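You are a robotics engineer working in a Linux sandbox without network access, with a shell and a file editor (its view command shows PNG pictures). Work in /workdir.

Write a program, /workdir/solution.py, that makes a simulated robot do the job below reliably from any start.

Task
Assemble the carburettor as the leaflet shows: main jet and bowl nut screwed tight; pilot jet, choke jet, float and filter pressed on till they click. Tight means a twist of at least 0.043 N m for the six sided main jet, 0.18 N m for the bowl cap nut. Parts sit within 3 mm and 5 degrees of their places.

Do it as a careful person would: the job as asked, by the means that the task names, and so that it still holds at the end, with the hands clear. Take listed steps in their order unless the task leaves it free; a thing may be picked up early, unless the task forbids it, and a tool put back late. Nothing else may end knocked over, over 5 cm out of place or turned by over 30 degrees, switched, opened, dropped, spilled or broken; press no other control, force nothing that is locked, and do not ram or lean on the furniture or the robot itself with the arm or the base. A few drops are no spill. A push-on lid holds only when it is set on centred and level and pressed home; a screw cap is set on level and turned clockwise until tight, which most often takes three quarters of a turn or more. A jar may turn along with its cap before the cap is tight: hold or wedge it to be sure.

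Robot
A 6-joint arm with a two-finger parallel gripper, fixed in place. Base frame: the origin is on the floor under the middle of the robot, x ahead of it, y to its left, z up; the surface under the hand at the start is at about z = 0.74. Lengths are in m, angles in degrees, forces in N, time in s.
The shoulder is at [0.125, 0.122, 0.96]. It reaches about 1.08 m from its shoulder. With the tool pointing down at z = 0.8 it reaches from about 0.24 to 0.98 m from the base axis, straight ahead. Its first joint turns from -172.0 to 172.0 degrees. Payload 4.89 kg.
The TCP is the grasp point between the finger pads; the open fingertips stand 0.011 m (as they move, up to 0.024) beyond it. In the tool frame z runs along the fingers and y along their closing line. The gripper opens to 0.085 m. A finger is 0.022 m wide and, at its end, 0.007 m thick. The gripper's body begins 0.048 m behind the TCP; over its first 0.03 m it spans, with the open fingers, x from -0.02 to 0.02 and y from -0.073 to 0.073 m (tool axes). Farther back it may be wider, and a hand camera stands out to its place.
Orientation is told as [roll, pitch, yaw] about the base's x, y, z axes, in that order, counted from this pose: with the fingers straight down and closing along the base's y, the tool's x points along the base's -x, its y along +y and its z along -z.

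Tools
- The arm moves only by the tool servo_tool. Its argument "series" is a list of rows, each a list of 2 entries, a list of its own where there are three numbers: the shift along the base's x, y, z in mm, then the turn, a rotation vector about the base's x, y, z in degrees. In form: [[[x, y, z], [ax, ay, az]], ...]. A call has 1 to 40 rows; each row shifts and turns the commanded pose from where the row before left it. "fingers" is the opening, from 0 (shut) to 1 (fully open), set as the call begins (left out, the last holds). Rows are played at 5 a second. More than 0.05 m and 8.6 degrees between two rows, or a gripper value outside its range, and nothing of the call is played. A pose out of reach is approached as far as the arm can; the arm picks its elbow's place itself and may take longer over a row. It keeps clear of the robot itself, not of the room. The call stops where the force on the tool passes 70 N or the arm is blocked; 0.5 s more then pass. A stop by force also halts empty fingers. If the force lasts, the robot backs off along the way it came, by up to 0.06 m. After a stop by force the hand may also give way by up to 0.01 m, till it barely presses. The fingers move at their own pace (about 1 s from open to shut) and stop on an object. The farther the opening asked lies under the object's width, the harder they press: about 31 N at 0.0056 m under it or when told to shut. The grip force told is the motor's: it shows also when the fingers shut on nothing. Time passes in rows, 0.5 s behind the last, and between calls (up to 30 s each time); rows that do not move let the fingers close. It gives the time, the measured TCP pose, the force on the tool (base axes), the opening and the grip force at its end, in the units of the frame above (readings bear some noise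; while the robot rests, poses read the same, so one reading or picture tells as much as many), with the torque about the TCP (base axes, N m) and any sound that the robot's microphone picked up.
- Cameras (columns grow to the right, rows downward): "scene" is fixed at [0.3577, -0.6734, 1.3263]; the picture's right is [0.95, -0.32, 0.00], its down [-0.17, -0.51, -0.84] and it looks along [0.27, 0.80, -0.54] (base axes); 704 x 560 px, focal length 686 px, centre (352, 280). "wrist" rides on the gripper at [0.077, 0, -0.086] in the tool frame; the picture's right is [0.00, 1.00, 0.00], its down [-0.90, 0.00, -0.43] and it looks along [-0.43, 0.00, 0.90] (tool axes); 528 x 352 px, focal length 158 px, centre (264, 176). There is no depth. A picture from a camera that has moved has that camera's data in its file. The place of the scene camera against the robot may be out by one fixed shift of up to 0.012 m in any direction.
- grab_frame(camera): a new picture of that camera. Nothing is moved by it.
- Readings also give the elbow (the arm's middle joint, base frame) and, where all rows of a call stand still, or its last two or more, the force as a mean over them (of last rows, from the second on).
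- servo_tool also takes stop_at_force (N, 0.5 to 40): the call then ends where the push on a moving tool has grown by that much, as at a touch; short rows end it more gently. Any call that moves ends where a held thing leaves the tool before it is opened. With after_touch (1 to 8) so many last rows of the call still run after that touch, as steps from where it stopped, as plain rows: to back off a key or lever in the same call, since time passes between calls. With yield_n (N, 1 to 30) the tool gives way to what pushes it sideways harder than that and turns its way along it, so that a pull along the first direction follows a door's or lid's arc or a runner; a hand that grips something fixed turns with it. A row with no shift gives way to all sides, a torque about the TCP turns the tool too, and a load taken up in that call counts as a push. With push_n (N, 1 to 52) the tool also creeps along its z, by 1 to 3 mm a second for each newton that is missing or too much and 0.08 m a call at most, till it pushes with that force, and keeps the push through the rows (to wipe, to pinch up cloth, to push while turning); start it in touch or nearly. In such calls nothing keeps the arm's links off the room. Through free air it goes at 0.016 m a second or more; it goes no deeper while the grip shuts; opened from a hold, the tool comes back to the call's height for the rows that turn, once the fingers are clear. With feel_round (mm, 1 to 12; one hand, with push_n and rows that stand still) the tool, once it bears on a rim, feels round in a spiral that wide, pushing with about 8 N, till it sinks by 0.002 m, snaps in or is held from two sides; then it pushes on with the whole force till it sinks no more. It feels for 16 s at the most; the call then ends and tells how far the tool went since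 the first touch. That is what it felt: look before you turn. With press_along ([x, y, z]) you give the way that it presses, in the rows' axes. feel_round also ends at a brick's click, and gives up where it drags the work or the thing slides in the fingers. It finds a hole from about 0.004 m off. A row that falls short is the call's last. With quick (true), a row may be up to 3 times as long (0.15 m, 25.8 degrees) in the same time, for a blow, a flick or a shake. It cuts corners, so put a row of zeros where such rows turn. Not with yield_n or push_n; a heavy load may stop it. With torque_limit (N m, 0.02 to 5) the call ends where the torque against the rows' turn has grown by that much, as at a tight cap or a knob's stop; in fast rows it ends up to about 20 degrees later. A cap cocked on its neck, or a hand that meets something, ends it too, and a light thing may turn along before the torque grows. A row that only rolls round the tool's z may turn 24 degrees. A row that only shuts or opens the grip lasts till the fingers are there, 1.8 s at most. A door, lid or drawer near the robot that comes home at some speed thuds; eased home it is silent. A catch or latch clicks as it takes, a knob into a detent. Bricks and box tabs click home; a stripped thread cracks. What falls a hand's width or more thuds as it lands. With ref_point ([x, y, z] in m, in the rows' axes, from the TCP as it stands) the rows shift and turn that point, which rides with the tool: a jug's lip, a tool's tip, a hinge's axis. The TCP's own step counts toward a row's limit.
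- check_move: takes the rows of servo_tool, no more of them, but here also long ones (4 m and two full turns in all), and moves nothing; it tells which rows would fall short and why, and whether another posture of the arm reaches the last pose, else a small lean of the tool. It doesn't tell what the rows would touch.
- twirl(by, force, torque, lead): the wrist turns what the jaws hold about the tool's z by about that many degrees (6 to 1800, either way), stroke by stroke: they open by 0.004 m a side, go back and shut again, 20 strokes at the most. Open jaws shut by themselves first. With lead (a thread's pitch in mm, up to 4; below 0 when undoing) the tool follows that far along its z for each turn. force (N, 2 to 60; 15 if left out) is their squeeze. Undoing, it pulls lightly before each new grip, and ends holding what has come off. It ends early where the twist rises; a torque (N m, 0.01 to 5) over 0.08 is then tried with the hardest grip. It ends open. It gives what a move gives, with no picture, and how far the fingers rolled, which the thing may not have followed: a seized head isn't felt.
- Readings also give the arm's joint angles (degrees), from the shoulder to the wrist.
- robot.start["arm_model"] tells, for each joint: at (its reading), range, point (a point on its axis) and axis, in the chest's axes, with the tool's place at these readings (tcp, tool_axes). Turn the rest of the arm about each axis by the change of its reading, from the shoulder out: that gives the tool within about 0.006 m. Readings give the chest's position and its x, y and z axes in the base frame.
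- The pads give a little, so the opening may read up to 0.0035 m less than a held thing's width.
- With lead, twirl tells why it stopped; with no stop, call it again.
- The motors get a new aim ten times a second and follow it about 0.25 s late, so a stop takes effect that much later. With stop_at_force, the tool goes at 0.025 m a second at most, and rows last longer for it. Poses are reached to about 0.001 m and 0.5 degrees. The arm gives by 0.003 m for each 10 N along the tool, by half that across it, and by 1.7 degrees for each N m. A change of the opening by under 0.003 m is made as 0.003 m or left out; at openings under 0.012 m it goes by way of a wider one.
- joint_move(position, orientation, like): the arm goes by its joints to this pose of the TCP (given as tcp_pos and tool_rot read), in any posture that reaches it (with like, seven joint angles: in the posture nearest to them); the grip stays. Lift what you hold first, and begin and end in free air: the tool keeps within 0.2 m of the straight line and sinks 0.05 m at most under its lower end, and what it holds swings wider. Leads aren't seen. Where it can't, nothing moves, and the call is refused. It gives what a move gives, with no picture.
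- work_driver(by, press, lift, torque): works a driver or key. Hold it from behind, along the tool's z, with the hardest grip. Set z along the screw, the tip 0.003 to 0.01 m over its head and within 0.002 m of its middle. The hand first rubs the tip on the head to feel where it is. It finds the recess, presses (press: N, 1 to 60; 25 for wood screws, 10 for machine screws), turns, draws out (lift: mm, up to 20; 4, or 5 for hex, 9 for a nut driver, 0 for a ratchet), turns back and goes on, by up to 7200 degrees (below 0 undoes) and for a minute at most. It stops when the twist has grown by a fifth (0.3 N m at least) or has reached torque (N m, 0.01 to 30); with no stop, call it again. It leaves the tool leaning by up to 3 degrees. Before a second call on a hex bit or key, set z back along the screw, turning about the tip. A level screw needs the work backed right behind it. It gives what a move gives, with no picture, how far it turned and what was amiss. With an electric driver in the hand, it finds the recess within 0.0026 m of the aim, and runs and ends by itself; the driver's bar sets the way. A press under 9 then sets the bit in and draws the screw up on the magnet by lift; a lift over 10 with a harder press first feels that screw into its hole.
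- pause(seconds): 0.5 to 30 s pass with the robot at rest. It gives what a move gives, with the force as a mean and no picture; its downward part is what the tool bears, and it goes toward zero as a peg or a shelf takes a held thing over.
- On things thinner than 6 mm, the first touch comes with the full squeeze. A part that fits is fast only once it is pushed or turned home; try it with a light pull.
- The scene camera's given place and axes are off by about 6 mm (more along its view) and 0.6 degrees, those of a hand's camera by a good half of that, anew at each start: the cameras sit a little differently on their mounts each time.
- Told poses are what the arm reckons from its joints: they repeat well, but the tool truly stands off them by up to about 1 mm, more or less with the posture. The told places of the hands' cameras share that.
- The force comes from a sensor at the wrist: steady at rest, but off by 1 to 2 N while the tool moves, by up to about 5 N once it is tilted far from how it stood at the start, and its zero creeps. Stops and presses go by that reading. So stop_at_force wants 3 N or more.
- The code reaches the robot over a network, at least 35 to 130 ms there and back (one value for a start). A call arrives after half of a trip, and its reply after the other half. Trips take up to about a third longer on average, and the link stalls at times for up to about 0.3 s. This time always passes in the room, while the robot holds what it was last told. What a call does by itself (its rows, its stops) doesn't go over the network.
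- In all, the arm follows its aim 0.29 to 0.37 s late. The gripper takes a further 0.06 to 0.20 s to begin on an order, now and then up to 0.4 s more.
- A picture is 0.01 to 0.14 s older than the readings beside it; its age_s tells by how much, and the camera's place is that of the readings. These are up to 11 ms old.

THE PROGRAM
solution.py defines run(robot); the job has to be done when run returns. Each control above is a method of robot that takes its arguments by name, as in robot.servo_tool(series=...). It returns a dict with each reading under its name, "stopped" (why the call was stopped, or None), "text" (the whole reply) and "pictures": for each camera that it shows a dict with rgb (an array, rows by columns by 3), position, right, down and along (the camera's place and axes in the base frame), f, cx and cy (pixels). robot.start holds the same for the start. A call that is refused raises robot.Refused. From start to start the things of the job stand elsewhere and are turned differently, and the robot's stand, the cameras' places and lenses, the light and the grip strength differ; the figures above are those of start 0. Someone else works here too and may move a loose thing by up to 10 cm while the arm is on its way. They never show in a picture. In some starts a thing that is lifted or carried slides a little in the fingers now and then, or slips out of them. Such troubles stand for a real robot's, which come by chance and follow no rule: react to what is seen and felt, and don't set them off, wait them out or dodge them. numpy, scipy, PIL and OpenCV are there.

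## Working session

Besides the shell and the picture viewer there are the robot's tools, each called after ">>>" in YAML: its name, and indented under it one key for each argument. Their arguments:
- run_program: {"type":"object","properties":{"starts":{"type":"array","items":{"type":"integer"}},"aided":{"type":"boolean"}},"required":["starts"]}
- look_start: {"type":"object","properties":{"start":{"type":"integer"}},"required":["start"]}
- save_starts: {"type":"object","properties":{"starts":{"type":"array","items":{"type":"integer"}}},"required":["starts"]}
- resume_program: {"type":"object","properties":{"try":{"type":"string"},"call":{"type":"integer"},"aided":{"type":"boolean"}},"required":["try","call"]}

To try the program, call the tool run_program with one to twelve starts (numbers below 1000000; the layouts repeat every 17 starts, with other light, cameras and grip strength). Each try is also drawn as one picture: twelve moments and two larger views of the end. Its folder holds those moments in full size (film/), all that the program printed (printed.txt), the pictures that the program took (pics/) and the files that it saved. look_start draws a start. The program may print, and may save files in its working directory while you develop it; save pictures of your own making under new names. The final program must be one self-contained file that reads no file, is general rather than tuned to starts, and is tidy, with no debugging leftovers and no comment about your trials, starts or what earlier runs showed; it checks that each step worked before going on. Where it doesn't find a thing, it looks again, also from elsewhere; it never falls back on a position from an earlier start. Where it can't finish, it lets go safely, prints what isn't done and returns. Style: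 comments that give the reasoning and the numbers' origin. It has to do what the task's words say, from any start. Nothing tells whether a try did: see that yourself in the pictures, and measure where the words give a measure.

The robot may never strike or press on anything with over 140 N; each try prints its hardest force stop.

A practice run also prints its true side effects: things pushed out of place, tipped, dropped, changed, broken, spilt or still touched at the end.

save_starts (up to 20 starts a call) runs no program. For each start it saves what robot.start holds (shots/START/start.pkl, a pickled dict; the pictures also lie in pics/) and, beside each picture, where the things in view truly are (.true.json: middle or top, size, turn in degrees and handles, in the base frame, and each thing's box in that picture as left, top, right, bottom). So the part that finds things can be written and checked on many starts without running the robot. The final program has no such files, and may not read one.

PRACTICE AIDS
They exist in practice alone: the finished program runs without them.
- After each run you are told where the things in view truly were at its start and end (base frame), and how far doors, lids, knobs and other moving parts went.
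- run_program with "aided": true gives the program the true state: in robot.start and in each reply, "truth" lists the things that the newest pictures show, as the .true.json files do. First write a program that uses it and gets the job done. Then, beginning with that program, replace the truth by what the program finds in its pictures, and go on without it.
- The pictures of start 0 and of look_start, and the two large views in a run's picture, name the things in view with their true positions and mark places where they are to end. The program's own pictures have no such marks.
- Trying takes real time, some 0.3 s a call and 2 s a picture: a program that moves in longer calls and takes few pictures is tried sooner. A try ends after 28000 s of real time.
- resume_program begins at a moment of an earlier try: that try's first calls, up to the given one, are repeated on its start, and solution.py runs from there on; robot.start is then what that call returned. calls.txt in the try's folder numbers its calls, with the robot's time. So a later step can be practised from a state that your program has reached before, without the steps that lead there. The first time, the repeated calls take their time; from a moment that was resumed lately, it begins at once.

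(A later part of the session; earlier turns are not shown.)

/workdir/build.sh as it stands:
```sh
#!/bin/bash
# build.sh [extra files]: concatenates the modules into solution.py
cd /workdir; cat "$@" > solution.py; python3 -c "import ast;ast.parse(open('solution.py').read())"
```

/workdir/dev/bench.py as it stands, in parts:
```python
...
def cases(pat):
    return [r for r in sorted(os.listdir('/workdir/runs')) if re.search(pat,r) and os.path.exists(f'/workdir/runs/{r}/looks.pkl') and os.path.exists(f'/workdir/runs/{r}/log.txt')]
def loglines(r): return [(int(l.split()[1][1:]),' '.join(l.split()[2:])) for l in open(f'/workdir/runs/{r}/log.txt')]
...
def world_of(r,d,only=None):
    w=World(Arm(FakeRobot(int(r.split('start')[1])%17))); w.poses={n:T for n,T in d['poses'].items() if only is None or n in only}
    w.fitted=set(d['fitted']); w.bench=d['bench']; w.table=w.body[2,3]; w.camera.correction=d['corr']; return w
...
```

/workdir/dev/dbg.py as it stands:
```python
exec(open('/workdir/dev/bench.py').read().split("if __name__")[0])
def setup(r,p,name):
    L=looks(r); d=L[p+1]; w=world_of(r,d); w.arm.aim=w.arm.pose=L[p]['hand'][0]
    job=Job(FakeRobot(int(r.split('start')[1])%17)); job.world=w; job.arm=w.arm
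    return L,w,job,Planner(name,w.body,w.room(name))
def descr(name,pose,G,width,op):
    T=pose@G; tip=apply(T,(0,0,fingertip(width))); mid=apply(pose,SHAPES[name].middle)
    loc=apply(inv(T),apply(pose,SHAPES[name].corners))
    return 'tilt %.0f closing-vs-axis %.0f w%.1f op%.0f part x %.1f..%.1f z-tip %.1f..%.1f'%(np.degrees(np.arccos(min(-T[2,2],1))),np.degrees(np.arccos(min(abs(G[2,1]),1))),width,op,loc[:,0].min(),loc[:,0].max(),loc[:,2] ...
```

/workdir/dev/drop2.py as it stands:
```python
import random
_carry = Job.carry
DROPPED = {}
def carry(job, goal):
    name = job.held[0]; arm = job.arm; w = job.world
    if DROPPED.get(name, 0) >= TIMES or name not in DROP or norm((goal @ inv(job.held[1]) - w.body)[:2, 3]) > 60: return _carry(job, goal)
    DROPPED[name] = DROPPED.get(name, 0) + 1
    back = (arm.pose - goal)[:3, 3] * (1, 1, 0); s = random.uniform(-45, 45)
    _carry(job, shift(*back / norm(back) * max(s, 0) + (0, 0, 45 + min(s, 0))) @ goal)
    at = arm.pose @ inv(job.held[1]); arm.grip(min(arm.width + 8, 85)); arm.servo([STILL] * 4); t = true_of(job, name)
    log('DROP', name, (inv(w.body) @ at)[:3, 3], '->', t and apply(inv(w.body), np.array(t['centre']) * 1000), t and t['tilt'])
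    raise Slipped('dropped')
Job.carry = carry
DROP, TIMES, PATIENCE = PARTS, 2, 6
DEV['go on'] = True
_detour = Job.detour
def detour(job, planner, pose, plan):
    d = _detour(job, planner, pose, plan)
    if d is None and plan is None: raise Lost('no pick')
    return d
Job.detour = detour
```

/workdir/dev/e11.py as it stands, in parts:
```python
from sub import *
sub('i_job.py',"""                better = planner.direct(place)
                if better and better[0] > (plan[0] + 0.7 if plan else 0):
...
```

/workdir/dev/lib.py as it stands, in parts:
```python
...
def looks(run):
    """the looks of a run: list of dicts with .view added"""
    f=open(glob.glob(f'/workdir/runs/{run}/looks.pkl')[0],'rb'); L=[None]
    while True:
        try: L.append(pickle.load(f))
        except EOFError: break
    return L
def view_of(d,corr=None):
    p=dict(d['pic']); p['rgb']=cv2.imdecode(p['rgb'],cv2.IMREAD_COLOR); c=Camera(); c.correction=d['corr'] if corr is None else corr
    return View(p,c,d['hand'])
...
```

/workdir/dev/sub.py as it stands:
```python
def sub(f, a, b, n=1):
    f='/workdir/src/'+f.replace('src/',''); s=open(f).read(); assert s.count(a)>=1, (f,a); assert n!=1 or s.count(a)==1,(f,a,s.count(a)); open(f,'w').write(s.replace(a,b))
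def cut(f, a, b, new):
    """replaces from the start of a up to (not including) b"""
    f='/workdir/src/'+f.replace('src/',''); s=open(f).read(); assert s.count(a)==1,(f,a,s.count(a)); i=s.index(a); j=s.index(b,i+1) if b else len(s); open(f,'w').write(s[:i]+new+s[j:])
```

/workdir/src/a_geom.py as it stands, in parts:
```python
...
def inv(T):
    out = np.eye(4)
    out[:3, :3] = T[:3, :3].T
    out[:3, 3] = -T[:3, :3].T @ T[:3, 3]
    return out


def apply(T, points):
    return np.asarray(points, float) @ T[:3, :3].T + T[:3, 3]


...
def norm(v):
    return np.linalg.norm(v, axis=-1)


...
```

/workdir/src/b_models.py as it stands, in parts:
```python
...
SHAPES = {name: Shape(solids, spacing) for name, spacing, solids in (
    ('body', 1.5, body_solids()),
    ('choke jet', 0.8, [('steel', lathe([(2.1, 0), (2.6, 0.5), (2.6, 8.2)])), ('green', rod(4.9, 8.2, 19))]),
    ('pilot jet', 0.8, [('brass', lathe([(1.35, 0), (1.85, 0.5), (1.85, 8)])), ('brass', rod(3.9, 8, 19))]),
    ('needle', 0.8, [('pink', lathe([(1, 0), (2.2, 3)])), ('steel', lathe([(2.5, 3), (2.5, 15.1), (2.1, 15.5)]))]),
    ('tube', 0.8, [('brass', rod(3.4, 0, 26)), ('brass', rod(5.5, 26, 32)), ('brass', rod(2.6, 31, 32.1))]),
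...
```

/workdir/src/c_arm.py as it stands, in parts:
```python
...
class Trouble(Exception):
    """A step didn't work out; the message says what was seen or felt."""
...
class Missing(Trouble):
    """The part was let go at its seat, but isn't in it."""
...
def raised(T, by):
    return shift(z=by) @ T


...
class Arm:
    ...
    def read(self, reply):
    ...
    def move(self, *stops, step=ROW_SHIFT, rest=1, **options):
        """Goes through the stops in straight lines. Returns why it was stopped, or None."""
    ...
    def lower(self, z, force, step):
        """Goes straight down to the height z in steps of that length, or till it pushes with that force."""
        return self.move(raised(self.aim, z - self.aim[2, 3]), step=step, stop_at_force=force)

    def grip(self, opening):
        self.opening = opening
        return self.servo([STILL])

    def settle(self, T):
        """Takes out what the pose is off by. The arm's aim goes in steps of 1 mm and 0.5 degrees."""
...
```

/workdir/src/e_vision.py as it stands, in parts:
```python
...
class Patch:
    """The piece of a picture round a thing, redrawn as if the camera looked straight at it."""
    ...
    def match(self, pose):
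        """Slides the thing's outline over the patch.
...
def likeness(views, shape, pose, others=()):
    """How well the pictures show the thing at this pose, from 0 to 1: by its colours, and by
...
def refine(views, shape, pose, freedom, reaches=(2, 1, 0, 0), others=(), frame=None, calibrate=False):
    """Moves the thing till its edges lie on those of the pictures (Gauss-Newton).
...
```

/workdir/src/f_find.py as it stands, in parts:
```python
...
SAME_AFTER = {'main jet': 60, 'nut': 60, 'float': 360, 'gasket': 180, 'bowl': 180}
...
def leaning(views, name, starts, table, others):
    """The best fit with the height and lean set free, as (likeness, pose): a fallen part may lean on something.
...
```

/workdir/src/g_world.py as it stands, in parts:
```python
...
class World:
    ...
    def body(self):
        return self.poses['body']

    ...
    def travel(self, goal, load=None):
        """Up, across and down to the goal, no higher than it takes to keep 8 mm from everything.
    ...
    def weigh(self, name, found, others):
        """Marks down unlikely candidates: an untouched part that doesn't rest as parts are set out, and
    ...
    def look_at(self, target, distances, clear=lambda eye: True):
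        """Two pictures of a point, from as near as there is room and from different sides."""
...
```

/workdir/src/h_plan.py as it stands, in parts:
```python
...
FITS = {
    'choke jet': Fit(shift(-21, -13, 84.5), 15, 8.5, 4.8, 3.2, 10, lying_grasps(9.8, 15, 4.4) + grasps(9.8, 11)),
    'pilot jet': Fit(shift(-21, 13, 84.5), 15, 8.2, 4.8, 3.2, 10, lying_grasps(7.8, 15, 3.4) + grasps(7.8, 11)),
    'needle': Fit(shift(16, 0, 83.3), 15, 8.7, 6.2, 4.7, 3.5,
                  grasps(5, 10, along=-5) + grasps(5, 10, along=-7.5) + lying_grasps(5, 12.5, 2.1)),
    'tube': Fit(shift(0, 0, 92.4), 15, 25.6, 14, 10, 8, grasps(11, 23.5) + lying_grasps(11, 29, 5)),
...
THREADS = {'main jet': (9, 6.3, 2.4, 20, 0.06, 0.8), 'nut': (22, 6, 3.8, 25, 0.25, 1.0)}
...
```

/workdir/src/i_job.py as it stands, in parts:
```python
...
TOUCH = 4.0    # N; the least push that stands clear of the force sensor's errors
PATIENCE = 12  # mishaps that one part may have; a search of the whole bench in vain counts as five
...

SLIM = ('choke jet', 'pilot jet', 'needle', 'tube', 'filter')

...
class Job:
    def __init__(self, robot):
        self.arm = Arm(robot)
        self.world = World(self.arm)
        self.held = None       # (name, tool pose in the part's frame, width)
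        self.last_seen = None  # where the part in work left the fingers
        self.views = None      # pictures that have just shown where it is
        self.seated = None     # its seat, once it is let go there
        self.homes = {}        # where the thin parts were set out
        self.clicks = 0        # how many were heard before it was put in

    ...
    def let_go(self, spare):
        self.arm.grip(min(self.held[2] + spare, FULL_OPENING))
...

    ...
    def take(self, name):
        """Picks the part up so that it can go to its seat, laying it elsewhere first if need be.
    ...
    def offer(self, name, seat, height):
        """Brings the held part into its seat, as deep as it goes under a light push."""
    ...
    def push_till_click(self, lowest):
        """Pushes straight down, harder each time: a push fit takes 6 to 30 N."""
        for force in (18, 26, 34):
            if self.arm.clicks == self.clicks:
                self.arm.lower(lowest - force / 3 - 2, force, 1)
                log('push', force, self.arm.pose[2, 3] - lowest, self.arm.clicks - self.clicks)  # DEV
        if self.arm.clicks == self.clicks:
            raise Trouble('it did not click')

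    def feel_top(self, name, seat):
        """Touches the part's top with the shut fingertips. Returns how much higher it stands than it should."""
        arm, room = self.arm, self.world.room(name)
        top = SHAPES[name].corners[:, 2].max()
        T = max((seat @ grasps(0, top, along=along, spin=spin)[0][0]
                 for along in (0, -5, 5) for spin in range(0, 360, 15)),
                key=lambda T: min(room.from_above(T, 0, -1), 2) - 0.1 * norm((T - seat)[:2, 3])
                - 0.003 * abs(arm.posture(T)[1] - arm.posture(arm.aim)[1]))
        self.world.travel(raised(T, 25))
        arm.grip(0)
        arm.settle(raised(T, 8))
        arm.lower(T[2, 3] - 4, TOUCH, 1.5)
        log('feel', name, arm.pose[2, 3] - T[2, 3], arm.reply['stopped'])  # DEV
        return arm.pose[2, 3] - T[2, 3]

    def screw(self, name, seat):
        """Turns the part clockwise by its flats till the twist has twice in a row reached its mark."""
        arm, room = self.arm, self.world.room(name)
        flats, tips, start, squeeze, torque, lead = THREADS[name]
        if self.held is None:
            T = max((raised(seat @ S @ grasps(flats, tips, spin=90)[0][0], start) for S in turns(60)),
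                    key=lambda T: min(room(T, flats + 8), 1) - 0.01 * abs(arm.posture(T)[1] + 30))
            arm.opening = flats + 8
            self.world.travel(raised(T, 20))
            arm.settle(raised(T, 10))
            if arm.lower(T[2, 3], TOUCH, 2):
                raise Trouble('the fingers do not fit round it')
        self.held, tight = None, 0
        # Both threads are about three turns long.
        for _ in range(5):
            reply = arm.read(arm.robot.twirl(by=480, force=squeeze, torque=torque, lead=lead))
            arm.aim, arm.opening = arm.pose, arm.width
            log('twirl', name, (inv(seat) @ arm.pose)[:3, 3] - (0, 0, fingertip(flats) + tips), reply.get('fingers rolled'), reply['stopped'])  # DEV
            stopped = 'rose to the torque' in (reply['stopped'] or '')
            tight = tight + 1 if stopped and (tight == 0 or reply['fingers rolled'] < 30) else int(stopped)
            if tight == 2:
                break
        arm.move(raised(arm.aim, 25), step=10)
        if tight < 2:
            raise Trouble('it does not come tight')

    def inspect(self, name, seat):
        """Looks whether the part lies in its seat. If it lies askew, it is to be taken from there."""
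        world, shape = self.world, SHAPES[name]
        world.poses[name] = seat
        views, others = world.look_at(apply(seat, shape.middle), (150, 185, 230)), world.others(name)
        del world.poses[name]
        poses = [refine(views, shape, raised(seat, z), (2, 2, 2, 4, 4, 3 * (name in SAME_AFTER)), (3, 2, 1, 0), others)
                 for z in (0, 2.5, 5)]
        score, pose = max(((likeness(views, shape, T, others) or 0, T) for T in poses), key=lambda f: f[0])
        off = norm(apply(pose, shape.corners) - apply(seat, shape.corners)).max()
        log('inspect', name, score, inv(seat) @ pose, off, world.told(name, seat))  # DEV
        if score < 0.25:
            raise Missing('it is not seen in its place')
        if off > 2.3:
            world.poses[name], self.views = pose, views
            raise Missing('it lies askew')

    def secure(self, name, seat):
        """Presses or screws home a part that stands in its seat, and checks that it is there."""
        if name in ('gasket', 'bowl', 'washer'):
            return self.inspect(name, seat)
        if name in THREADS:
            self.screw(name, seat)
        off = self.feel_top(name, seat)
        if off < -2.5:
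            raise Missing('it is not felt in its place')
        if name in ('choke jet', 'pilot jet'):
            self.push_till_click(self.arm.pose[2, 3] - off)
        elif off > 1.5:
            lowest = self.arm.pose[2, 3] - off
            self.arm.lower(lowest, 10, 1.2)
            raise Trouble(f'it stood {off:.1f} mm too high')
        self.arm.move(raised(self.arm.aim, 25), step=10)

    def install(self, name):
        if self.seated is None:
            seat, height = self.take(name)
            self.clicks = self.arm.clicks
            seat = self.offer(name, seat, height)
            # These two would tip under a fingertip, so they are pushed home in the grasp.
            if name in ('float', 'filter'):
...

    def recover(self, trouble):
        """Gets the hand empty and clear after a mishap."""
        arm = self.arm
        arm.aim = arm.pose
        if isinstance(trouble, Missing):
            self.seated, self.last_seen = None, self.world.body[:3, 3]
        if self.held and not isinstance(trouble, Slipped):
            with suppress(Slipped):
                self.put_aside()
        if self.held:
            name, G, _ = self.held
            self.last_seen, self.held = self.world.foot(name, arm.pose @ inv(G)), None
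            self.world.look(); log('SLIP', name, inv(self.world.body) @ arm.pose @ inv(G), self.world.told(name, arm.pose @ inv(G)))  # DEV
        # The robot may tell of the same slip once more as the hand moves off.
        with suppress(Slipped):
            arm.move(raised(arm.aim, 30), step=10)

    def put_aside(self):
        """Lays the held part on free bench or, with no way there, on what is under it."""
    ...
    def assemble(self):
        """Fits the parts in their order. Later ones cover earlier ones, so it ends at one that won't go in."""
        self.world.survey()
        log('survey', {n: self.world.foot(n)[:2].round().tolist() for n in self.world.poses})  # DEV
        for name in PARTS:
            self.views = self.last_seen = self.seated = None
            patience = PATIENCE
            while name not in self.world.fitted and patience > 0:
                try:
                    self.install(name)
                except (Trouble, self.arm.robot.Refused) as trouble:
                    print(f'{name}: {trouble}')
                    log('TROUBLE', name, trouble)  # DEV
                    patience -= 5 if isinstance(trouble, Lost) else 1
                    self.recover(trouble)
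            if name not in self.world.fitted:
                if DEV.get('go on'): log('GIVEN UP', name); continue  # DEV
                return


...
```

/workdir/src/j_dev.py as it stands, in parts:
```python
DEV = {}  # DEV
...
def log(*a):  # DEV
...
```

```bash
cd /workdir && cat src/e_vision.py | sed -n 150,332p; cat dev/crop.py
```

```text
                    fill(tops, pixels[span][corners[:, 2] == corners[:, 2].max()], int(on_boards))
            elif own != 'wood' or colour not in ('red', 'orange'):
                fill(clear, pixels[span], 0)
    return cv2.erode(clear * tops, np.ones((5, 5)))


class Patch:
    """The piece of a picture round a thing, redrawn as if the camera looked straight at it."""

    HALF = 30   # pixels; the thing's radius takes 22 of them

    def __init__(self, view, shape, pose, slide=0.0, others=()):
        self.shape, self.eye = shape, view.eye
        self.middle = apply(pose, shape.middle)
        ahead = (self.middle - self.eye) / norm(self.middle - self.eye)
        right = np.cross(view.pose[:3, 1], ahead)
        right /= norm(right)
        self.axes = np.column_stack([right, np.cross(ahead, right), ahead])
        scale = (shape.radius + 1) / 22
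        self.f = norm(self.middle - self.eye) / scale
        self.slide = int(slide / scale)
        half = self.HALF + self.slide
        grid = np.dstack([*np.mgrid[-half:half + 1, -half:half + 1][::-1], np.full((2 * half + 1,) * 2, self.f)])
        rays = grid @ self.axes.T
        local = rays @ view.pose[:3, :3]
        local[..., 2] = np.maximum(local[..., 2], 1e-3)
        uv = view.pixels(local).astype(np.float32)
        self.open = cv2.remap(view.open, uv, None, cv2.INTER_NEAREST).astype(np.float32)
        # Only what stands higher than the thing can hide it.
        top = apply(pose, shape.corners)[:, 2].max()
        taller = [(s, p) for s, p in others if apply(p, s.corners)[:, 2].max() > top + 1]
        if taller and top < self.eye[2] - 20:
            few = cv2.resize(rays, (24, 24)).reshape(-1, 3)
            points = self.eye + few * (top - self.eye[2]) / np.minimum(few[:, 2:], -0.05 * self.f)
            shown = ~hidden(points, self.eye, taller).reshape(24, 24)
            self.open *= cv2.resize(shown.astype(np.float32), self.open.shape) > 0.8
        self.colours = sorted({colour for colour, _ in shape.solids})
        self.maps = [(cv2.remap(view.colours[c], uv, None, cv2.INTER_LINEAR) / np.float32(255) - 0.5) * self.open
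                     for c in self.colours]
        # The rim that has to be of another colour lies just outside the picture's blur.
        blur = view.grain(self.middle) / scale
        self.inner, self.outer = (cv2.getStructuringElement(cv2.MORPH_ELLIPSE, (2 * int(r) + 1,) * 2)
                                  for r in (min(0.7 * blur + 0.5, 4), min(max(2 * blur + 1.5, 3), 7)))

    def match(self, pose):
        """Slides the thing's outline over the patch.

        Returns the best fit (1 = right colours inside and none of them round it), the share
        of the thing that shows, and the pose moved to there.
        """
        labels = np.zeros((2 * self.HALF + 1,) * 2, np.uint8)
        T = inv(pose)
        eye = apply(T, self.eye)
        local = (apply(pose, self.shape.corners) - self.eye) @ self.axes
        uv = self.HALF + self.f * local[:, :2] / np.maximum(local[:, 2:], 1)
        for k in self.shape.back_to_front(eye):
            fill(labels, uv[self.shape.spans[k]], 1 + self.colours.index(self.shape.solids[k][0]))
        body = (labels > 0).astype(np.uint8)
        outside = 1 - cv2.dilate(body, self.inner)
        score, weights = 0.0, 0.0
        for k, colour_map in enumerate(self.maps):
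            inside = (labels == k + 1).astype(np.uint8)
            rim = cv2.dilate(inside, self.outer) * outside
            weight = np.sqrt(inside.sum())
            if weight:
                mask = inside / inside.sum() - rim / rim.sum() if rim.any() else 2 * inside / inside.sum()
                score = score + weight * cv2.matchTemplate(colour_map, mask.astype(np.float32), cv2.TM_CCORR)
                weights += weight
        if not weights:
            return 0.0, 0.0, pose
        v, u = np.unravel_index(score.argmax(), score.shape)
        around = cv2.dilate(body, self.outer)
        shown = (self.open[v:v + len(body), u:u + len(body)] * around).sum() / around.sum()
        ray = self.axes @ (u - self.slide, v - self.slide, self.f)
        moved = self.eye + ray * (self.middle[2] - self.eye[2]) / min(ray[2], -1e-3) - self.middle
        return score[v, u] / weights / max(shown, 0.5), shown, shift(*moved * (self.slide > 0)) @ pose


def find_edges(rgb, pixels, normals, density, reach):
    """For each pixel: how far along its normal the picture's edge lies, and a weight for that.

    The whole outline is first slid, by up to `reach` pixels, to where it meets the most edges;
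    each pixel then takes the edge nearest to there, which keeps it off neighbouring edges.
    """
    image = cv2.GaussianBlur(rgb.astype(np.float32), (0, 0), 0.5)
    steps = np.arange(-reach - 3, reach + 3.01, 0.5)
    profile = 0
    for sideways in (-0.7, 0, 0.7):
        start = pixels + sideways * normals[:, ::-1] * (1, -1)
        at = (start[:, None] + steps[:, None] * normals[:, None]).astype(np.float32)
        profile = profile + cv2.remap(image, at, None, cv2.INTER_CUBIC, borderMode=cv2.BORDER_REPLICATE) / 3
    slope = norm(profile[:, 2:] - profile[:, :-2])
    a, b, c = slope[:, :-2], slope[:, 1:-1], slope[:, 2:]
    steps, each = steps[2:-2], np.arange(len(pixels))
    slides = np.mgrid[-reach:reach + 0.1:0.5, -reach:reach + 0.1:0.5].reshape(2, -1).T
    slides = slides[norm(slides) <= reach]
    met = np.sqrt(b)[each, np.round(2 * (slides @ normals.T - steps[0])).astype(int)] @ density
    common = normals @ slides[(met * (1 - 0.05 * (norm(slides) / max(reach, 1)) ** 2)).argmax()]
    width = 0.8 + 0.15 * reach
    merit = (b >= a) * (b > c) * np.sqrt(b) * np.exp(-0.5 * ((steps - common[:, None]) / width) ** 2)
    best = each, merit.argmax(1)
    a, b, c = a[best], b[best], c[best]
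    offset = steps[best[1]] + np.clip(0.25 * (a - c) / np.minimum(a - 2 * b + c, -1e-6), -0.5, 0.5)
    return offset, density * ramp(b, 4, 20) * (merit[best] > 0.1) / (1 + ((offset - common) / (width - 0.45)) ** 2)


def edge_errors(view, camera_pose, shape, pose, reach, others):
    """Edge points of the thing, the picture's offsets from them (px), their weights and gradients."""
    eye = camera_pose[:3, 3]
    index = shape.seen_edges(apply(inv(pose), eye))
    points = apply(pose, shape.points[index])
    keep = view.lookup(cv2.erode(view.open, np.ones((5, 5)), borderValue=0), points) > 0
    if keep.any():
        keep[keep] = ~hidden(points[keep], eye, others)
    if keep.sum() < 6:
        return None
    index, points = index[keep], points[keep]
    local = apply(inv(camera_pose), points)
    uv = view.pixels(local)
    run = view.pixels(local + 0.1 * shape.tangents[index] @ (inv(camera_pose) @ pose)[:3, :3].T) - uv
    normals = run[:, ::-1] * (1, -1) / np.maximum(norm(run), 1e-6)[:, None]
    # Samples that crowd into one pixel tell no more than one does.
    density = np.minimum(norm(run) * 10 * shape.spacing, 1)
    offset, weight = find_edges(view.rgb, uv, normals, density, reach)
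    gradient = np.c_[normals, -(normals * local[:, :2]).sum(1) / local[:, 2]] * view.f / local[:, 2:]
    return points, local, offset, weight, gradient, density


def likeness(views, shape, pose, others=()):
    """How well the pictures show the thing at this pose, from 0 to 1: by its colours, and by
    the share of its edges that are where they should be. Near and whole views count most.
    None where no view shows it."""
    total = weights = 0.0
    for view in views:
        found = edge_errors(view, view.pose, shape, pose, 0, others)
        if found is not None:
            colours, shown, _ = Patch(view, shape, pose, others=others).match(pose)
            weight = max(shown - 0.3, 0) / view.grain(apply(pose, shape.middle)) ** 2
            score = 0.55 * colours + 0.45 * found[3].sum() / found[5].sum()
            # Any dark corner of another thing would pass for the needle.
            if shape is SHAPES['needle']:
                near = [(s, p) for s, p in others if norm(apply(p, s.middle) - pose[:3, 3]) < s.radius + 60]
                score *= 0.4 + 0.6 * view.lookup(unclaimed(view, 'steel', near), found[0]).mean()
            total += weight * score
            weights += weight
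    return total / weights if weights > 0 else None


def refine(views, shape, pose, freedom, reaches=(2, 1, 0, 0), others=(), frame=None, calibrate=False):
    """Moves the thing till its edges lie on those of the pictures (Gauss-Newton).

    `freedom` tells how far it may be off: along and about the axes of `frame` (the base's
    by default), in mm and degrees. Each view may be off by 0.3 mm, as the arm's told poses are.
    With `calibrate`, the place of the views' camera on its mount is fitted too.
    """
    axes = (np.eye(4) if frame is None else frame)[:3, :3]
    spread = np.r_[freedom, np.repeat([4.0, 0.5], 3) if calibrate else np.zeros(6),
                   np.tile(np.repeat([0.3, 0.05], 3), len(views))]
    stiffness = 1 / np.maximum(spread, 1e-4) ** 2
    moved = np.zeros(len(spread))
    for reach in reaches:
        A, b = np.diag(stiffness), -stiffness * moved
        middle = apply(pose, shape.middle)
        for k, view in enumerate(views):
            own = slice(12 + 6 * k, 18 + 6 * k)
            camera_pose = view.pose @ twist(moved[own])
            found = edge_errors(view, camera_pose, shape, pose, reach, others)
            if found is None:
                continue
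            points, local, offset, weight, gradient, _ = found
            push = gradient @ camera_pose[:3, :3].T
            J = np.zeros((len(points), len(spread)))
            J[:, :6] = np.c_[push @ axes, np.radians(np.cross(points - middle, push)) @ axes]
            J[:, 6:12] = J[:, own] = -np.c_[gradient, np.radians(np.cross(local, gradient))]
            weight = weight / 0.5 ** 2
            A += J.T @ (J * weight[:, None])
            b += J.T @ (offset * weight)
        step = np.linalg.solve(A, b)
        moved += step
        pose = shift(*middle + axes @ step[:3]) @ turn(*axes @ step[3:6]) @ shift(*-middle) @ pose
        if calibrate:
            views[0].camera.correction = views[0].camera.correction @ twist(step[6:12])
    return pose
exec(open('/workdir/dev/lib.py').read())
def tru(d,n):
    tr=d['truth']; t=[t for t in (tr['things'] if isinstance(tr,dict) else tr or []) if NAMES.get(t['name'],t['name'])==n]
    return t[0] if t else None
def crop(v,p,r,size,img=None):
    u=v.pixels(apply(inv(v.pose),p)); h=int(r/v.grain(p))+2; im=v.rgb[:,:,::-1] if img is None else img
    im=cv2.copyMakeBorder(im,h,h,h,h,0); x,y=u.round().astype(int)
    return cv2.resize(im[y:y+2*h+1,x:x+2*h+1],(size,size),interpolation=cv2.INTER_CUBIC)
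```

```bash
cd /workdir && sed -n 1,152p src/e_vision.py
```

```text
# ---------------------------------------------------------------------------
# Pictures.
# ---------------------------------------------------------------------------

def ramp(x, a, b):
    return np.clip((x - a) / (b - a), 0, 1)


def colour_maps(rgb):
    """For each colour name, how much each pixel looks like it (0 to 1).

    Hues are taken as ratios, so that shadows don't count. Grey, black and white are
    told from the blue bench by its own colour nearby, which lamps wash out in places.
    """
    r, g, b = cv2.GaussianBlur(rgb.astype(np.float32), (0, 0), 0.6).transpose(2, 0, 1)
    total = r + g + b + 20
    warm, green = (r - b) / total, (g - (r + b) / 2) / total
    bench = ramp(warm, -0.055, -0.085) * ramp(np.abs(green), 0.05, 0.035) * ramp(total, 80, 140)
    # Grey metal in the shade is bluish too, but half as much as the bench, by ratio and by difference.
    if (bench > 0.5).any():
        bench *= np.maximum(*(ramp(x / np.median(x[bench > 0.5]), 0.5, 0.7) for x in (warm, r - b)))

    def on_bench(values):
        sums = np.dstack([values * bench, bench])
        small = cv2.resize(sums, None, fx=0.25, fy=0.25, interpolation=cv2.INTER_AREA)
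        small = cv2.GaussianBlur(small, (0, 0), 2.5) + 0.02 * small.mean((0, 1)) + 1e-6
        return cv2.resize(small[..., 0] / small[..., 1], rgb.shape[1::-1])

    other = ramp(warm / np.minimum(on_bench(warm), -0.07), 0.75, 0.45)
    light = total / on_bench(total)
    hue = np.degrees(np.arctan2(green + 0.003, warm + 0.04))
    plain = ramp(np.hypot(warm + 0.02, 1.5 * green), 0.11, 0.07)
    yellow = ramp(warm, -0.01, 0.06) * ramp(hue, 2, 7) * ramp(hue, 65, 45)
    brown = ramp(warm, 0.0, 0.06) * ramp(hue, -17, -12) * ramp(hue, 7, 2)
    glare = ramp(np.minimum(r, b), 215, 245)
    # Under a lamp the red channel clips first, which turns orange into pale yellow.
    clipped = ramp(r, 215, 240) * ramp(warm, 0.0, 0.06) * ramp(hue, -20, -14) * ramp(hue, 30, 22)
    # Polished steel mirrors the bench, so it often shows only as a streak darker or lighter than it.
    streak = ramp(np.abs(np.log(total / (3.1 * cv2.medianBlur((total / 3.1).astype(np.uint8), 15)))), 0.06, 0.2)
    return {'bench': 1 - other,
            'red': ramp(warm, 0.02, 0.1) * ramp(hue, -11, -16),
            'pink': ramp((r - g) / total, -0.025, 0.025),   # a red speck, blurred into the bench
            'orange': np.maximum(ramp(warm, 0.03, 0.13) * ramp(hue, -20, -14) * ramp(hue, 8, 3)
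                                 * ramp(light, 0.7, 1.0), clipped),
            'wood': brown * ramp(light, 1.4, 1.1),
            'pine': np.maximum(ramp(warm, 0.05, 0.12) * ramp(hue, -6, -1) * ramp(light, 0.8, 1.1),
                               ramp(r, 215, 240) * ramp(warm, -0.02, 0.02) * ramp(hue, -6, -1)),
            'brass': np.maximum(yellow, 0.7 * glare),
            'cream': np.maximum(yellow * ramp(light, 0.5, 0.9), glare),
            'green': ramp(green, 0.03, 0.08) * ramp(hue, 45, 65),
            'grey': other * plain * ramp(light, 0.25, 0.45),
            'steel': np.maximum(other * plain, streak * np.maximum(1 - other, plain)),
            'white': other * plain * ramp(light, 0.8, 1.1),
            'black': np.maximum(other * plain * ramp(light, 1.0, 0.7), ramp(light, 0.45, 0.3)),
            'any': other}


def fill(canvas, pixels, value):
    hull = cv2.convexHull(np.round(np.clip(pixels, -1e4, 1e4) * 16).astype(np.int32))
    cv2.fillConvexPoly(canvas, hull, value, shift=4)


class Camera:
    """What is learnt of a camera: how it truly sits against its told place."""

    def __init__(self):
        self.correction = np.eye(4)


class View:
    """One picture. `hand` is (tool pose, opening) for the wrist camera, whose view the fingers cut."""

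    def __init__(self, picture, camera, hand=None):
        self.camera, self.hand = camera, hand
        self.told = shift(*np.array(picture['position']) * 1000)
        axes = np.column_stack([picture['right'], picture['down'], picture['along']])
        self.told[:3, :3] = Rotation.from_matrix(axes).as_matrix()
        self.f, self.centre = picture['f'], np.array([picture['cx'], picture['cy']]) - 0.5
        self.rgb = np.asarray(picture['rgb'])
        self.size = np.array(self.rgb.shape[1::-1])
        self.colours = {name: (m * 255).astype(np.uint8) for name, m in colour_maps(self.rgb).items()}
        self.open = np.ones(self.rgb.shape[:2], np.uint8)
        if hand:
            tool, opening = hand
            for limits in hand_boxes(opening)[:8]:
                corners = apply(inv(self.pose) @ tool, box(*limits[:6]))
                corners[:, 2] = np.maximum(corners[:, 2], 5)
                fill(self.open, self.pixels(corners), 0)

    @property
    def pose(self):
        return self.told @ self.camera.correction

    @property
    def eye(self):
        return self.pose[:3, 3]

    def pixels(self, local):
        return self.centre + self.f * local[..., :2] / local[..., 2:]

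    def on_plane(self, pixels, z):
        """The points at height z that show at these pixels."""
        rays = np.c_[(pixels - self.centre) / self.f, np.ones(len(pixels))] @ self.pose[:3, :3].T
        return self.eye + rays * (z - self.eye[2]) / np.minimum(rays[:, 2:], -1e-3)

    def lookup(self, image, points):
        """The image's values where the points show; 0 outside the picture and behind the fingers."""
        local = apply(inv(self.pose), points)
        uv = self.pixels(local).round()
        inside = (local[:, 2] > 20) & (uv >= 0).all(1) & (uv < self.size).all(1)
        u, v = (uv * inside[:, None]).astype(int).T
        return image[v, u] * inside * self.open[v, u]

    def grain(self, point):
        """Millimetres a pixel at this point."""
        ray = point - self.eye
        return np.maximum(ray @ self.pose[:3, 2], 0.4 * norm(ray)) ** 1.5 / norm(ray) ** 0.5 / self.f

    def sees(self, point):
        return bool(self.lookup(self.open, point[None])[0])


def hidden(points, eye, others):
    """Which points are hidden from the eye by one of the other things, [(shape, pose), ...]."""
    out = np.zeros(len(points), bool)
    middle = points.mean(0)
    reach = norm(points - middle).max()
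    for shape, pose in others:
        centre = apply(pose, shape.middle)
        along = np.clip((centre - middle) @ (eye - middle) / norm(eye - middle) ** 2, 0, 1)
        if norm(middle + along * (eye - middle) - centre) < reach + shape.radius:
            out |= shape.hides(apply(inv(pose), points), apply(inv(pose), eye))
    return out


def unclaimed(view, colour, others, on_boards=True):
    """The pixels where none of the other things could be taken for this colour, or hides it."""
    clear, tops = np.ones((2, *view.open.shape), np.uint8)
    for shape, pose in others:
        local = apply(inv(view.pose) @ pose, shape.corners)
        local[:, 2] = np.maximum(local[:, 2], 5)
        pixels = view.pixels(local)
        for (own, corners), span in zip(shape.solids, shape.spans):
            # A part still shows where it lies on the red plate or a board. Their shaded sides look grey.
            if own != colour and own in ('red', 'wood') and np.ptp(corners, axis=0)[:2].min() > 30:
                if colour in ('steel', 'grey', 'black'):
                    fill(tops, pixels[span], 0)
                    fill(tops, pixels[span][corners[:, 2] == corners[:, 2].max()], int(on_boards))
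            elif own != 'wood' or colour not in ('red', 'orange'):
                fill(clear, pixels[span], 0)
```

```bash
cd /workdir && cat > /tmp/e.py <<'EOF'
import sys; sys.path.insert(0,'/workdir/dev')
from sub import *
sub('i_job.py',"""        self.seated = None     # its seat, once it is let go there
""","""        self.seated = None     # its seat, once it is let go there
        self.fell_on = None    # its seat, if it slipped out over that
""")
sub('i_job.py',"# how many were heard before it was put in","# how many were heard before its turn")
sub('i_job.py',"""SLIM = (""","""SEEN_HOME = ('float', 'gasket', 'bowl', 'washer')  # the others are felt
SLIM = (""")
sub('i_job.py',"""        self.world.travel(raised(T, 25))
        arm.grip(0)
        arm.settle(raised(T, 8))
        arm.lower(T[2, 3] - 4, TOUCH, 1.5)
""","""        self.world.travel(raised(T, FITS[name].entry + 15))
        arm.grip(0)
        if not arm.lower(T[2, 3] + 8, TOUCH, 5):
            arm.settle(raised(T, 8))
            arm.lower(T[2, 3] - 4, TOUCH, 1.5)
""")
cut('i_job.py','    def inspect(self, name, seat):','    def recover(self, trouble):','''    def inspect(self, name, seat):
        """Looks whether the part lies in its seat. If it lies askew, it is to be taken from there."""
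        world, shape = self.world, SHAPES[name]
        world.poses[name] = seat
        views, others = world.look_at(apply(seat, shape.middle), (150, 185, 230)), world.others(name)
        del world.poses[name]
        poses = [refine(views, shape, raised(seat, z), (2, 2, 2, 4, 4, 3 * (name in SAME_AFTER)), (3, 2, 1, 0), others)
                 for z in (0, 2.5, 5)]
        score, pose = max(((likeness(views, shape, T, others) or 0, T) for T in poses), key=lambda f: f[0])
        if self.fell_on is not None and views:
            free_score, free = leaning(views, name, [pose, raised(seat, 12)], world.table, others)
            log('  free', score, free_score, inv(seat) @ free)  # DEV
            if free_score > score + 0.06:
                score, pose = free_score, free
        off = norm(apply(pose, shape.corners) - apply(seat, shape.corners)).max()
        log('inspect', name, score, inv(seat) @ pose, off, world.told(name, seat), world.told(name, pose))  # DEV
        if score < 0.25:
            raise Missing('it is not seen in its place')
        # The float isn't home till it has clicked.
        if off > 2.3 or name == 'float':
            world.poses[name], self.views = pose, views
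            raise Missing('it lies askew')

    def secure(self, name, seat):
        """Presses or screws home a part that stands in its seat, and checks that it is there."""
        if name in SEEN_HOME:
            return self.inspect(name, seat)
        if name in THREADS:
            if self.fell_on is not None and not 0 < self.feel_top(name, seat) < FITS[name].inside:
                raise Missing('it is not felt in its place')
            self.screw(name, seat)
        off = self.feel_top(name, seat)
        if not -2.5 < off < FITS[name].entry:
            raise Missing('it is not felt in its place')
        if name in ('choke jet', 'pilot jet', 'filter'):
            self.push_till_click(self.arm.pose[2, 3] - off)
        elif off > 1.5:
            lowest = self.arm.pose[2, 3] - off
            self.arm.lower(lowest, 10, 1.2)
            raise Trouble(f'it stood {off:.1f} mm too high')
        self.arm.move(raised(self.arm.aim, 25), step=10)

    def install(self, name):
        if self.seated is None:
            seat = self.offer(name, *self.take(name))
            # These two may tip under a fingertip, so they are pushed home in the grasp.
            if name in ('float', 'filter'):
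                self.push_till_click((seat @ self.held[1])[2, 3])
            # An upright hand stays round the nut, but lets it settle level on its thread.
            if name == 'nut' and self.held[1][2, 2] < -0.99:
                self.arm.grip(self.held[2] + 5)
            else:
                self.let_go(5)
            self.seated = seat
        if name not in ('float', 'filter') or self.arm.clicks == self.clicks:
            self.secure(name, self.seated)
        log('done', name)  # DEV
        self.world.poses[name] = self.seated
        self.world.fitted.add(name)

''')
EOF
echo
```

```text
(no output)
```

```bash
cd /workdir && cat runs/04[2-6]*/log.txt | grep ' inspect' | awk '{print $4,$5}' | sort | awk '{a[$1]=a[$1]" "$2} END{for(k in a) print k,a[k]}'; cat runs/037*/log.txt | grep ' inspect' | awk '{print $4,$5}' | sort | awk '{a[$1]=a[$1]" "$2} END{for(k in a) print k,a[k]}'
cat > /tmp/e.py <<'EOF'
import sys; sys.path.insert(0,'/workdir/dev')
from sub import *
sub('i_job.py',"# its seat, once it is let go there","# its seat, once it is let go or has slipped out there")
sub('i_job.py',"# how many were heard before it was put in","# how many were heard before its turn")
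sub('i_job.py',"""        self.world.travel(raised(T, 25))
        arm.grip(0)
        arm.settle(raised(T, 8))
        arm.lower(T[2, 3] - 4, TOUCH, 1.5)
        log('feel', name, arm.pose[2, 3] - T[2, 3], arm.reply['stopped'])  # DEV
        return arm.pose[2, 3] - T[2, 3]
""","""        self.world.travel(raised(T, FITS[name].entry + 15))
        arm.grip(0)
        if not arm.lower(T[2, 3] + 8, TOUCH, 5):
            arm.settle(raised(T, 8))
            arm.lower(T[2, 3] - 4, TOUCH, 1.5)
        off = arm.pose[2, 3] - T[2, 3]
        log('feel', name, off, arm.reply['stopped'])  # DEV
        if not -2.5 < off < FITS[name].entry:
            raise Missing('it is not felt in its place')
        return off
""")
sub('i_job.py',"""        if self.held is None:
            T = max((raised(seat""","""        if self.held is None:
            self.feel_top(name, seat)
            arm.move(raised(arm.aim, 15), step=8)
            T = max((raised(seat""")
sub('i_job.py',"raise Trouble('it did not click')","raise Missing('it did not click')")
cut('i_job.py','    def inspect(self, name, seat):','    def recover(self, trouble):','''    def inspect(self, name, seat):
        """Looks whether the part lies in its seat. If it lies askew, it is to be taken from there."""
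        world, shape = self.world, SHAPES[name]
        world.poses[name] = seat
        views, others = world.look_at(apply(seat, shape.middle), (150, 185, 230)), world.others(name)
        del world.poses[name]
        poses = [refine(views, shape, raised(seat, z), (2, 2, 2, 4, 4, 3 * (name in SAME_AFTER)), (3, 2, 1, 0), others)
                 for z in (0, 2.5, 5)]
        score, pose = max(((likeness(views, shape, T, others) or 0, T) for T in poses), key=lambda f: f[0])
        if views and score < 0.4:
            free_score, free = leaning(views, name, [pose, raised(seat, 12)], world.table, others)
            log('  free', score, free_score, inv(seat) @ free)  # DEV
            if free_score > max(score + 0.06, 0.42):
                score, pose = free_score, free
        off = norm(apply(pose, shape.corners) - apply(seat, shape.corners)).max()
        log('inspect', name, score, inv(seat) @ pose, off, world.told(name, seat), world.told(name, pose))  # DEV
        if score < 0.25:
            raise Missing('it is not seen in its place')
        # A float that has fallen into its forks is taken up again, to be pushed home in the grasp.
        if off > 2.3 or name == 'float':
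            world.poses[name], self.views = pose, views
            raise Missing('it lies askew')

    def secure(self, name, seat):
        """Presses or screws home a part that stands in its seat, and checks that it is there."""
        if name in ('float', 'gasket', 'bowl', 'washer'):
            return self.inspect(name, seat)
        if name in THREADS:
            self.screw(name, seat)
        off = self.feel_top(name, seat)
        if name in ('choke jet', 'pilot jet', 'filter'):
            self.push_till_click(self.arm.pose[2, 3] - off)
        elif off > 1.5:
            self.arm.lower(self.arm.pose[2, 3] - off, 10, 1.2)
            raise Trouble(f'it stood {off:.1f} mm too high')
        self.arm.move(raised(self.arm.aim, 25), step=10)

    def install(self, name):
        if self.seated is None:
            seat = self.offer(name, *self.take(name))
            # These two may tip under a fingertip, so they are pushed home in the grasp.
            if name in ('float', 'filter'):
                self.push_till_click((seat @ self.held[1])[2, 3])
            # An upright hand stays round the nut, but lets it settle level on its thread.
            if name == 'nut' and self.held[1][2, 2] < -0.99:
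                self.arm.grip(self.held[2] + 5)
            else:
                self.let_go(5)
            self.seated = seat
        if name not in ('float', 'filter') or self.arm.clicks == self.clicks:
            self.secure(name, self.seated)
        log('done', name)  # DEV
        self.world.poses[name] = self.seated
        self.world.fitted.add(name)

''')
sub('i_job.py',"""self.world.told(name, arm.pose @ inv(G)))  # DEV
        # The robot""","""self.world.told(name, arm.pose @ inv(G)))  # DEV
            # Over its seat, a part often falls right into it: so that is tried first.
            seat = self.world.body @ FITS[name].seat
            if norm((self.last_seen - seat[:3, 3])[:2]) < 50:
                self.seated = seat
        # The robot""")
sub('i_job.py',"""            patience = PATIENCE
""","""            self.clicks, patience = self.arm.clicks, PATIENCE
""")
EOF
python3 /tmp/e.py; sed -i 's/^DROP, TIMES, PATIENCE = .*/DROP, TIMES, PATIENCE = PARTS, 1, 8/; s/s = random.uniform(-45, 45)/s = random.uniform(-40, 12)/' dev/drop2.py; ./build.sh src/[a-j]_*.py dev/drop2.py
```

```text
washer  0.07 0.65 0.73 0.75 0.76 0.77 0.77 0.77 0.80 0.82
gasket  0.35 0.37 0.40 0.42 0.47 0.50 0.51 0.51 0.51 0.53
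bowl  0.51 0.55 0.58 0.59 0.61 0.66 0.66 0.67 0.69
washer  0.78 0.80 0.80 0.80 0.82
gasket  0.33 0.34 0.34 0.34 0.42 0.43 0.44 0.48 0.51
bowl  0.53 0.54 0.57 0.58 0.61
```

```bash
cd /workdir && python3 - <<'EOF'
import sys; sys.path.insert(0,'/workdir/dev')
from sub import *
sub('i_job.py',"if views and score < 0.4:","if views and score < 0.3:")
EOF
cd dev && cat > t41.py <<'EOF'
exec(open('/workdir/dev/dbg.py').read())
def fit(w,views,name):
    seat=w.body@FITS[name].seat; shape=SHAPES[name]; others=w.others(name)
    poses = [refine(views, shape, raised(seat, z), (2, 2, 2, 4, 4, 3 * (name in SAME_AFTER)), (3, 2, 1, 0), others) for z in (0, 2.5, 5)]
    score, pose = max(((likeness(views, shape, T, others) or 0, T) for T in poses), key=lambda f: f[0])
    col=np.mean([Patch(v,shape,pose,others=others).match(pose)[0] for v in views])
    return '%s %.2f c%.2f off%.1f'%(name[:3],score,col,norm(apply(pose, shape.corners) - apply(seat, shape.corners)).max())
for r in cases('^0(37|42)'):
    ll=loglines(r); L=looks(r); s=r
    ins={l.split()[1]:p for p,l in ll if l.startswith('inspect')}
    if 'bowl' not in ins: continue
    d=L[ins['gasket']]; w=world_of(r,d); w.poses.pop('gasket',None); w.poses.pop('bowl',None)
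    V=[view_of(L[k],d['corr']) for k in (4,6)]
    keep=dict(w.poses); w.poses={n:T for n,T in keep.items() if n not in w.fitted}
    s+=' | absent '+fit(w,V,'float')+' '+fit(w,V,'gasket'); w.poses=keep
    V=[view_of(L[ins['gasket']-k]) for k in (0,1)]
    g=fit(w,V,'gasket'); w.poses['gasket']=w.body@FITS['gasket'].seat
    s+=' '+fit(w,V,'bowl')
    V=[view_of(L[ins['bowl']-k]) for k in (0,1)]
    b=fit(w,V,'bowl'); w.poses['bowl']=w.body@FITS['bowl'].seat
    s+=' '+fit(w,V,'washer')+' | there '+g+' '+b
    print(s,flush=True)
EOF
timeout 570 python3 t41.py
```

```text
037_start23 | absent flo 0.11 c0.08 off5.0 gas 0.20 c-0.01 off7.5 bow 0.16 c0.18 off4.2 was 0.11 c0.04 off9.2 | there gas 0.42 c0.30 off0.9 bow 0.64 c0.63 off0.5
037_start24 | absent flo 0.12 c0.10 off1.4 gas 0.12 c-0.06 off3.0 bow 0.09 c0.07 off4.5 was 0.07 c0.02 off8.8 | there gas 0.36 c0.28 off0.8 bow 0.56 c0.60 off0.4
037_start25 | absent flo 0.11 c0.12 off2.4 gas 0.26 c0.29 off6.2 bow 0.15 c0.21 off2.5 was 0.04 c-0.02 off6.5 | there gas 0.44 c0.39 off0.6 bow 0.48 c0.63 off0.8
037_start29 | absent flo 0.13 c0.14 off5.2 gas 0.07 c-0.05 off2.7 bow 0.15 c0.20 off4.4 was 0.09 c0.04 off10.5 | there gas 0.46 c0.36 off0.7 bow 0.57 c0.60 off1.1
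037_start34 | absent flo 0.14 c0.09 off5.0 gas 0.19 c-0.04 off6.4 bow 0.13 c0.12 off2.6 was 0.08 c0.03 off9.8 | there gas 0.38 c0.26 off1.5 bow 0.54 c0.56 off0.5
042_start19 | absent flo 0.11 c0.11 off2.1 gas 0.25 c0.16 off6.1 bow 0.12 c0.19 off1.7 was 0.07 c0.03 off8.9 | there gas 0.35 c0.31 off0.8 bow 0.51 c0.64 off0.6
042_start24 | absent flo 0.12 c0.11 off2.0 gas 0.19 c-0.04 off7.2 bow 0.10 c0.08 off4.6 was 0.05 c-0.02 off7.1 | there gas 0.35 c0.30 off0.8 bow 0.56 c0.60 off0.7
042_start26 | absent flo 0.15 c0.16 off2.0 gas 0.27 c0.26 off5.9 bow 0.18 c0.19 off4.1 was 0.08 c-0.01 off8.0 | there gas 0.51 c0.43 off0.8 bow 0.61 c0.65 off0.6
042_start28 | absent flo 0.12 c0.12 off3.8 gas 0.42 c0.30 off6.3 bow 0.15 c0.21 off3.1 was 0.06 c-0.03 off6.2 | there gas 0.42 c0.30 off0.5 bow 0.58 c0.63 off1.1
042_start31 | absent flo 0.11 c0.12 off6.0 gas 0.07 c-0.05 off4.7 bow 0.15 c0.17 off2.7 was 0.06 c0.02 off5.5 | there gas 0.50 c0.43 off1.2 bow 0.59 c0.63 off1.8
042_start32 | absent flo 0.17 c0.18 off5.1 gas 0.20 c0.09 off2.6 bow 0.19 c0.18 off2.7 was 0.10 c-0.06 off2.7 | there gas 0.51 c0.41 off1.6 bow 0.69 c0.66 off0.3
```

```bash
cd /workdir && python3 - <<'EOF'
import sys; sys.path.insert(0,'/workdir/dev')
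from sub import *
sub('i_job.py',"""        score, pose = max(((likeness(views, shape, T, others) or 0, T) for T in poses), key=lambda f: f[0])
        if views and score < 0.3:
            free_score, free = leaning(views, name, [pose, raised(seat, 12)], world.table, others)
""","""        score, pose = world.weigh(name, [(likeness(views, shape, T, others) or 0, T) for T in poses], others)[0]
        if views and score < 0.3:
            free = leaning(views, name, [pose, raised(seat, 12)], world.table, others)
            free_score, free = world.weigh(name, [free], others)[0]
""")
sub('i_job.py',"if norm((self.last_seen - seat[:3, 3])[:2]) < 50:","if norm((self.last_seen - seat[:3, 3])[:2]) < SHAPES[name].radius + 10:")
EOF
./build.sh src/[a-j]_*.py dev/drop2.py
```

```text
(no output)
```

>>> run_program:
  starts: [2,7]
  aided: true

```text
start 2: the program ran to its end; ended at 1616 s after 697 calls; force stops 0; side effects: none; picture: runs/047_start2/film.png
truly, at the start (base frame, m): emulsion tube middle [0.799, 0.244, 0.756], turned 70.0 degrees; bowl gasket middle [0.736, -0.092, 0.755], turned -104.0 degrees; drilled float bowl middle [0.572, -0.117, 0.756], turned -155.0 degrees; fibre washer middle [0.677, 0.214, 0.758], turned -99.0 degrees; pilot jet middle [0.855, 0.047, 0.744], turned 98.0 degrees; choke jet middle [0.662, 0.147, 0.745], turned -87.0 degrees; six sided main jet middle [0.658, -0.031, 0.744], turned -72.0 degrees; twin float middle [0.772, 0.373, 0.749], turned 65.0 degrees; bowl cap nut middle [0.646, 0.102, 0.751], turned 28.0 degrees; fuel filter middle [0.834, -0.054, 0.751], turned 135.0 degrees; jet block middle [0.659, 0.262, 0.748], turned -99.0 degrees
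truly, at the end (base frame, m): bowl gasket middle [0.75, 0.06, 0.821], turned -90.0 degrees; drilled float bowl middle [0.75, 0.06, 0.837], turned -90.0 degrees; bowl cap nut middle [0.75, 0.06, 0.866], turned 32.0 degrees; fuel filter middle [0.776, 0.01, 0.84], turned 131.0 degrees; ribbed board middle [0.736, -0.092, 0.747], turned -104.0 degrees; carburettor leaflet middle [1.021, 0.082, 0.873], turned -76.0 degrees; peg block middle [0.79, -0.21, 0.748], turned -90.0 degrees; jet block middle [0.659, 0.262, 0.748], turned -99.0 degrees
choke jet: dropped
choke jet: it is not felt in its place
pilot jet: dropped
pilot jet: it is not felt in its place
needle: dropped
needle: it is not felt in its place
tube: dropped
tube: it is not felt in its place
main jet: dropped
float: dropped
float: it lies askew
float: it did not click
gasket: dropped
bowl: dropped
washer: dropped
nut: dropped
filter: dropped
filter: it is not felt in its place
The carburettor is assembled.

start 7: the program ran to its end; ended at 2176 s after 849 calls; force stops 0; side effects: carb float on the floor; picture: runs/047_start7/film.png
truly, at the start (base frame, m): emulsion tube middle [0.612, 0.033, 0.756], turned -22.0 degrees; bowl gasket middle [0.621, -0.232, 0.755], turned -109.0 degrees; drilled float bowl middle [0.764, -0.23, 0.756], turned 2.0 degrees; fibre washer middle [0.764, 0.066, 0.758], turned -64.0 degrees; pilot jet middle [0.82, 0.041, 0.744], turned 71.0 degrees; choke jet middle [0.601, -0.012, 0.745], turned -141.0 degrees; six sided main jet middle [0.841, 0.004, 0.744], turned 115.0 degrees; twin float middle [0.637, -0.136, 0.749], turned 45.0 degrees; bowl cap nut middle [0.59, -0.365, 0.751], turned -26.0 degrees; fuel filter middle [0.832, -0.1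, 0.751], turned 141.0 degrees; jet block middle [0.722, 0.095, 0.748], turned -64.0 degrees
truly, at the end (base frame, m): bowl gasket middle [0.75, -0.09, 0.821], turned -90.0 degrees; drilled float bowl middle [0.75, -0.09, 0.837], turned 90.0 degrees; bowl cap nut middle [0.75, -0.09, 0.866], turned -32.0 degrees; fuel filter middle [0.776, -0.14, 0.84], turned -76.0 degrees; carburettor leaflet middle [0.983, -0.014, 0.873], turned -91.0 degrees; ribbed board middle [0.621, -0.232, 0.747], turned -109.0 degrees; peg block middle [0.79, -0.36, 0.748], turned -90.0 degrees; jet block middle [0.722, 0.095, 0.748], turned -64.0 degrees; fifteen amp fuse middle [0.757, -0.49, 0.759], turned -90.0 degrees; ten amp fuse middle [0.703, -0.49, 0.759], turned -90.0 degrees; twenty amp fuse middle [0.757, -0.52, 0.759], turned -90.0 degrees; thirty amp fuse middle [0.703, -0.52, 0.759], turned -90.0 degrees
choke jet: dropped
pilot jet: dropped
pilot jet: it is not felt in its place
needle: dropped
tube: dropped
main jet: dropped
main jet: it does not come tight
main jet: it is not felt in its place
main jet: the fingers met something above it
main jet: it was not found on the bench
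float: dropped
float: it is not seen in its place
float: no pick
float: it was not found on the bench
gasket: dropped
gasket: it lies askew
gasket: the fingers did not close on it
gasket: it was not found on the bench
bowl: dropped
washer: dropped
nut: dropped
filter: dropped
Not fitted: main jet, float, gasket
```

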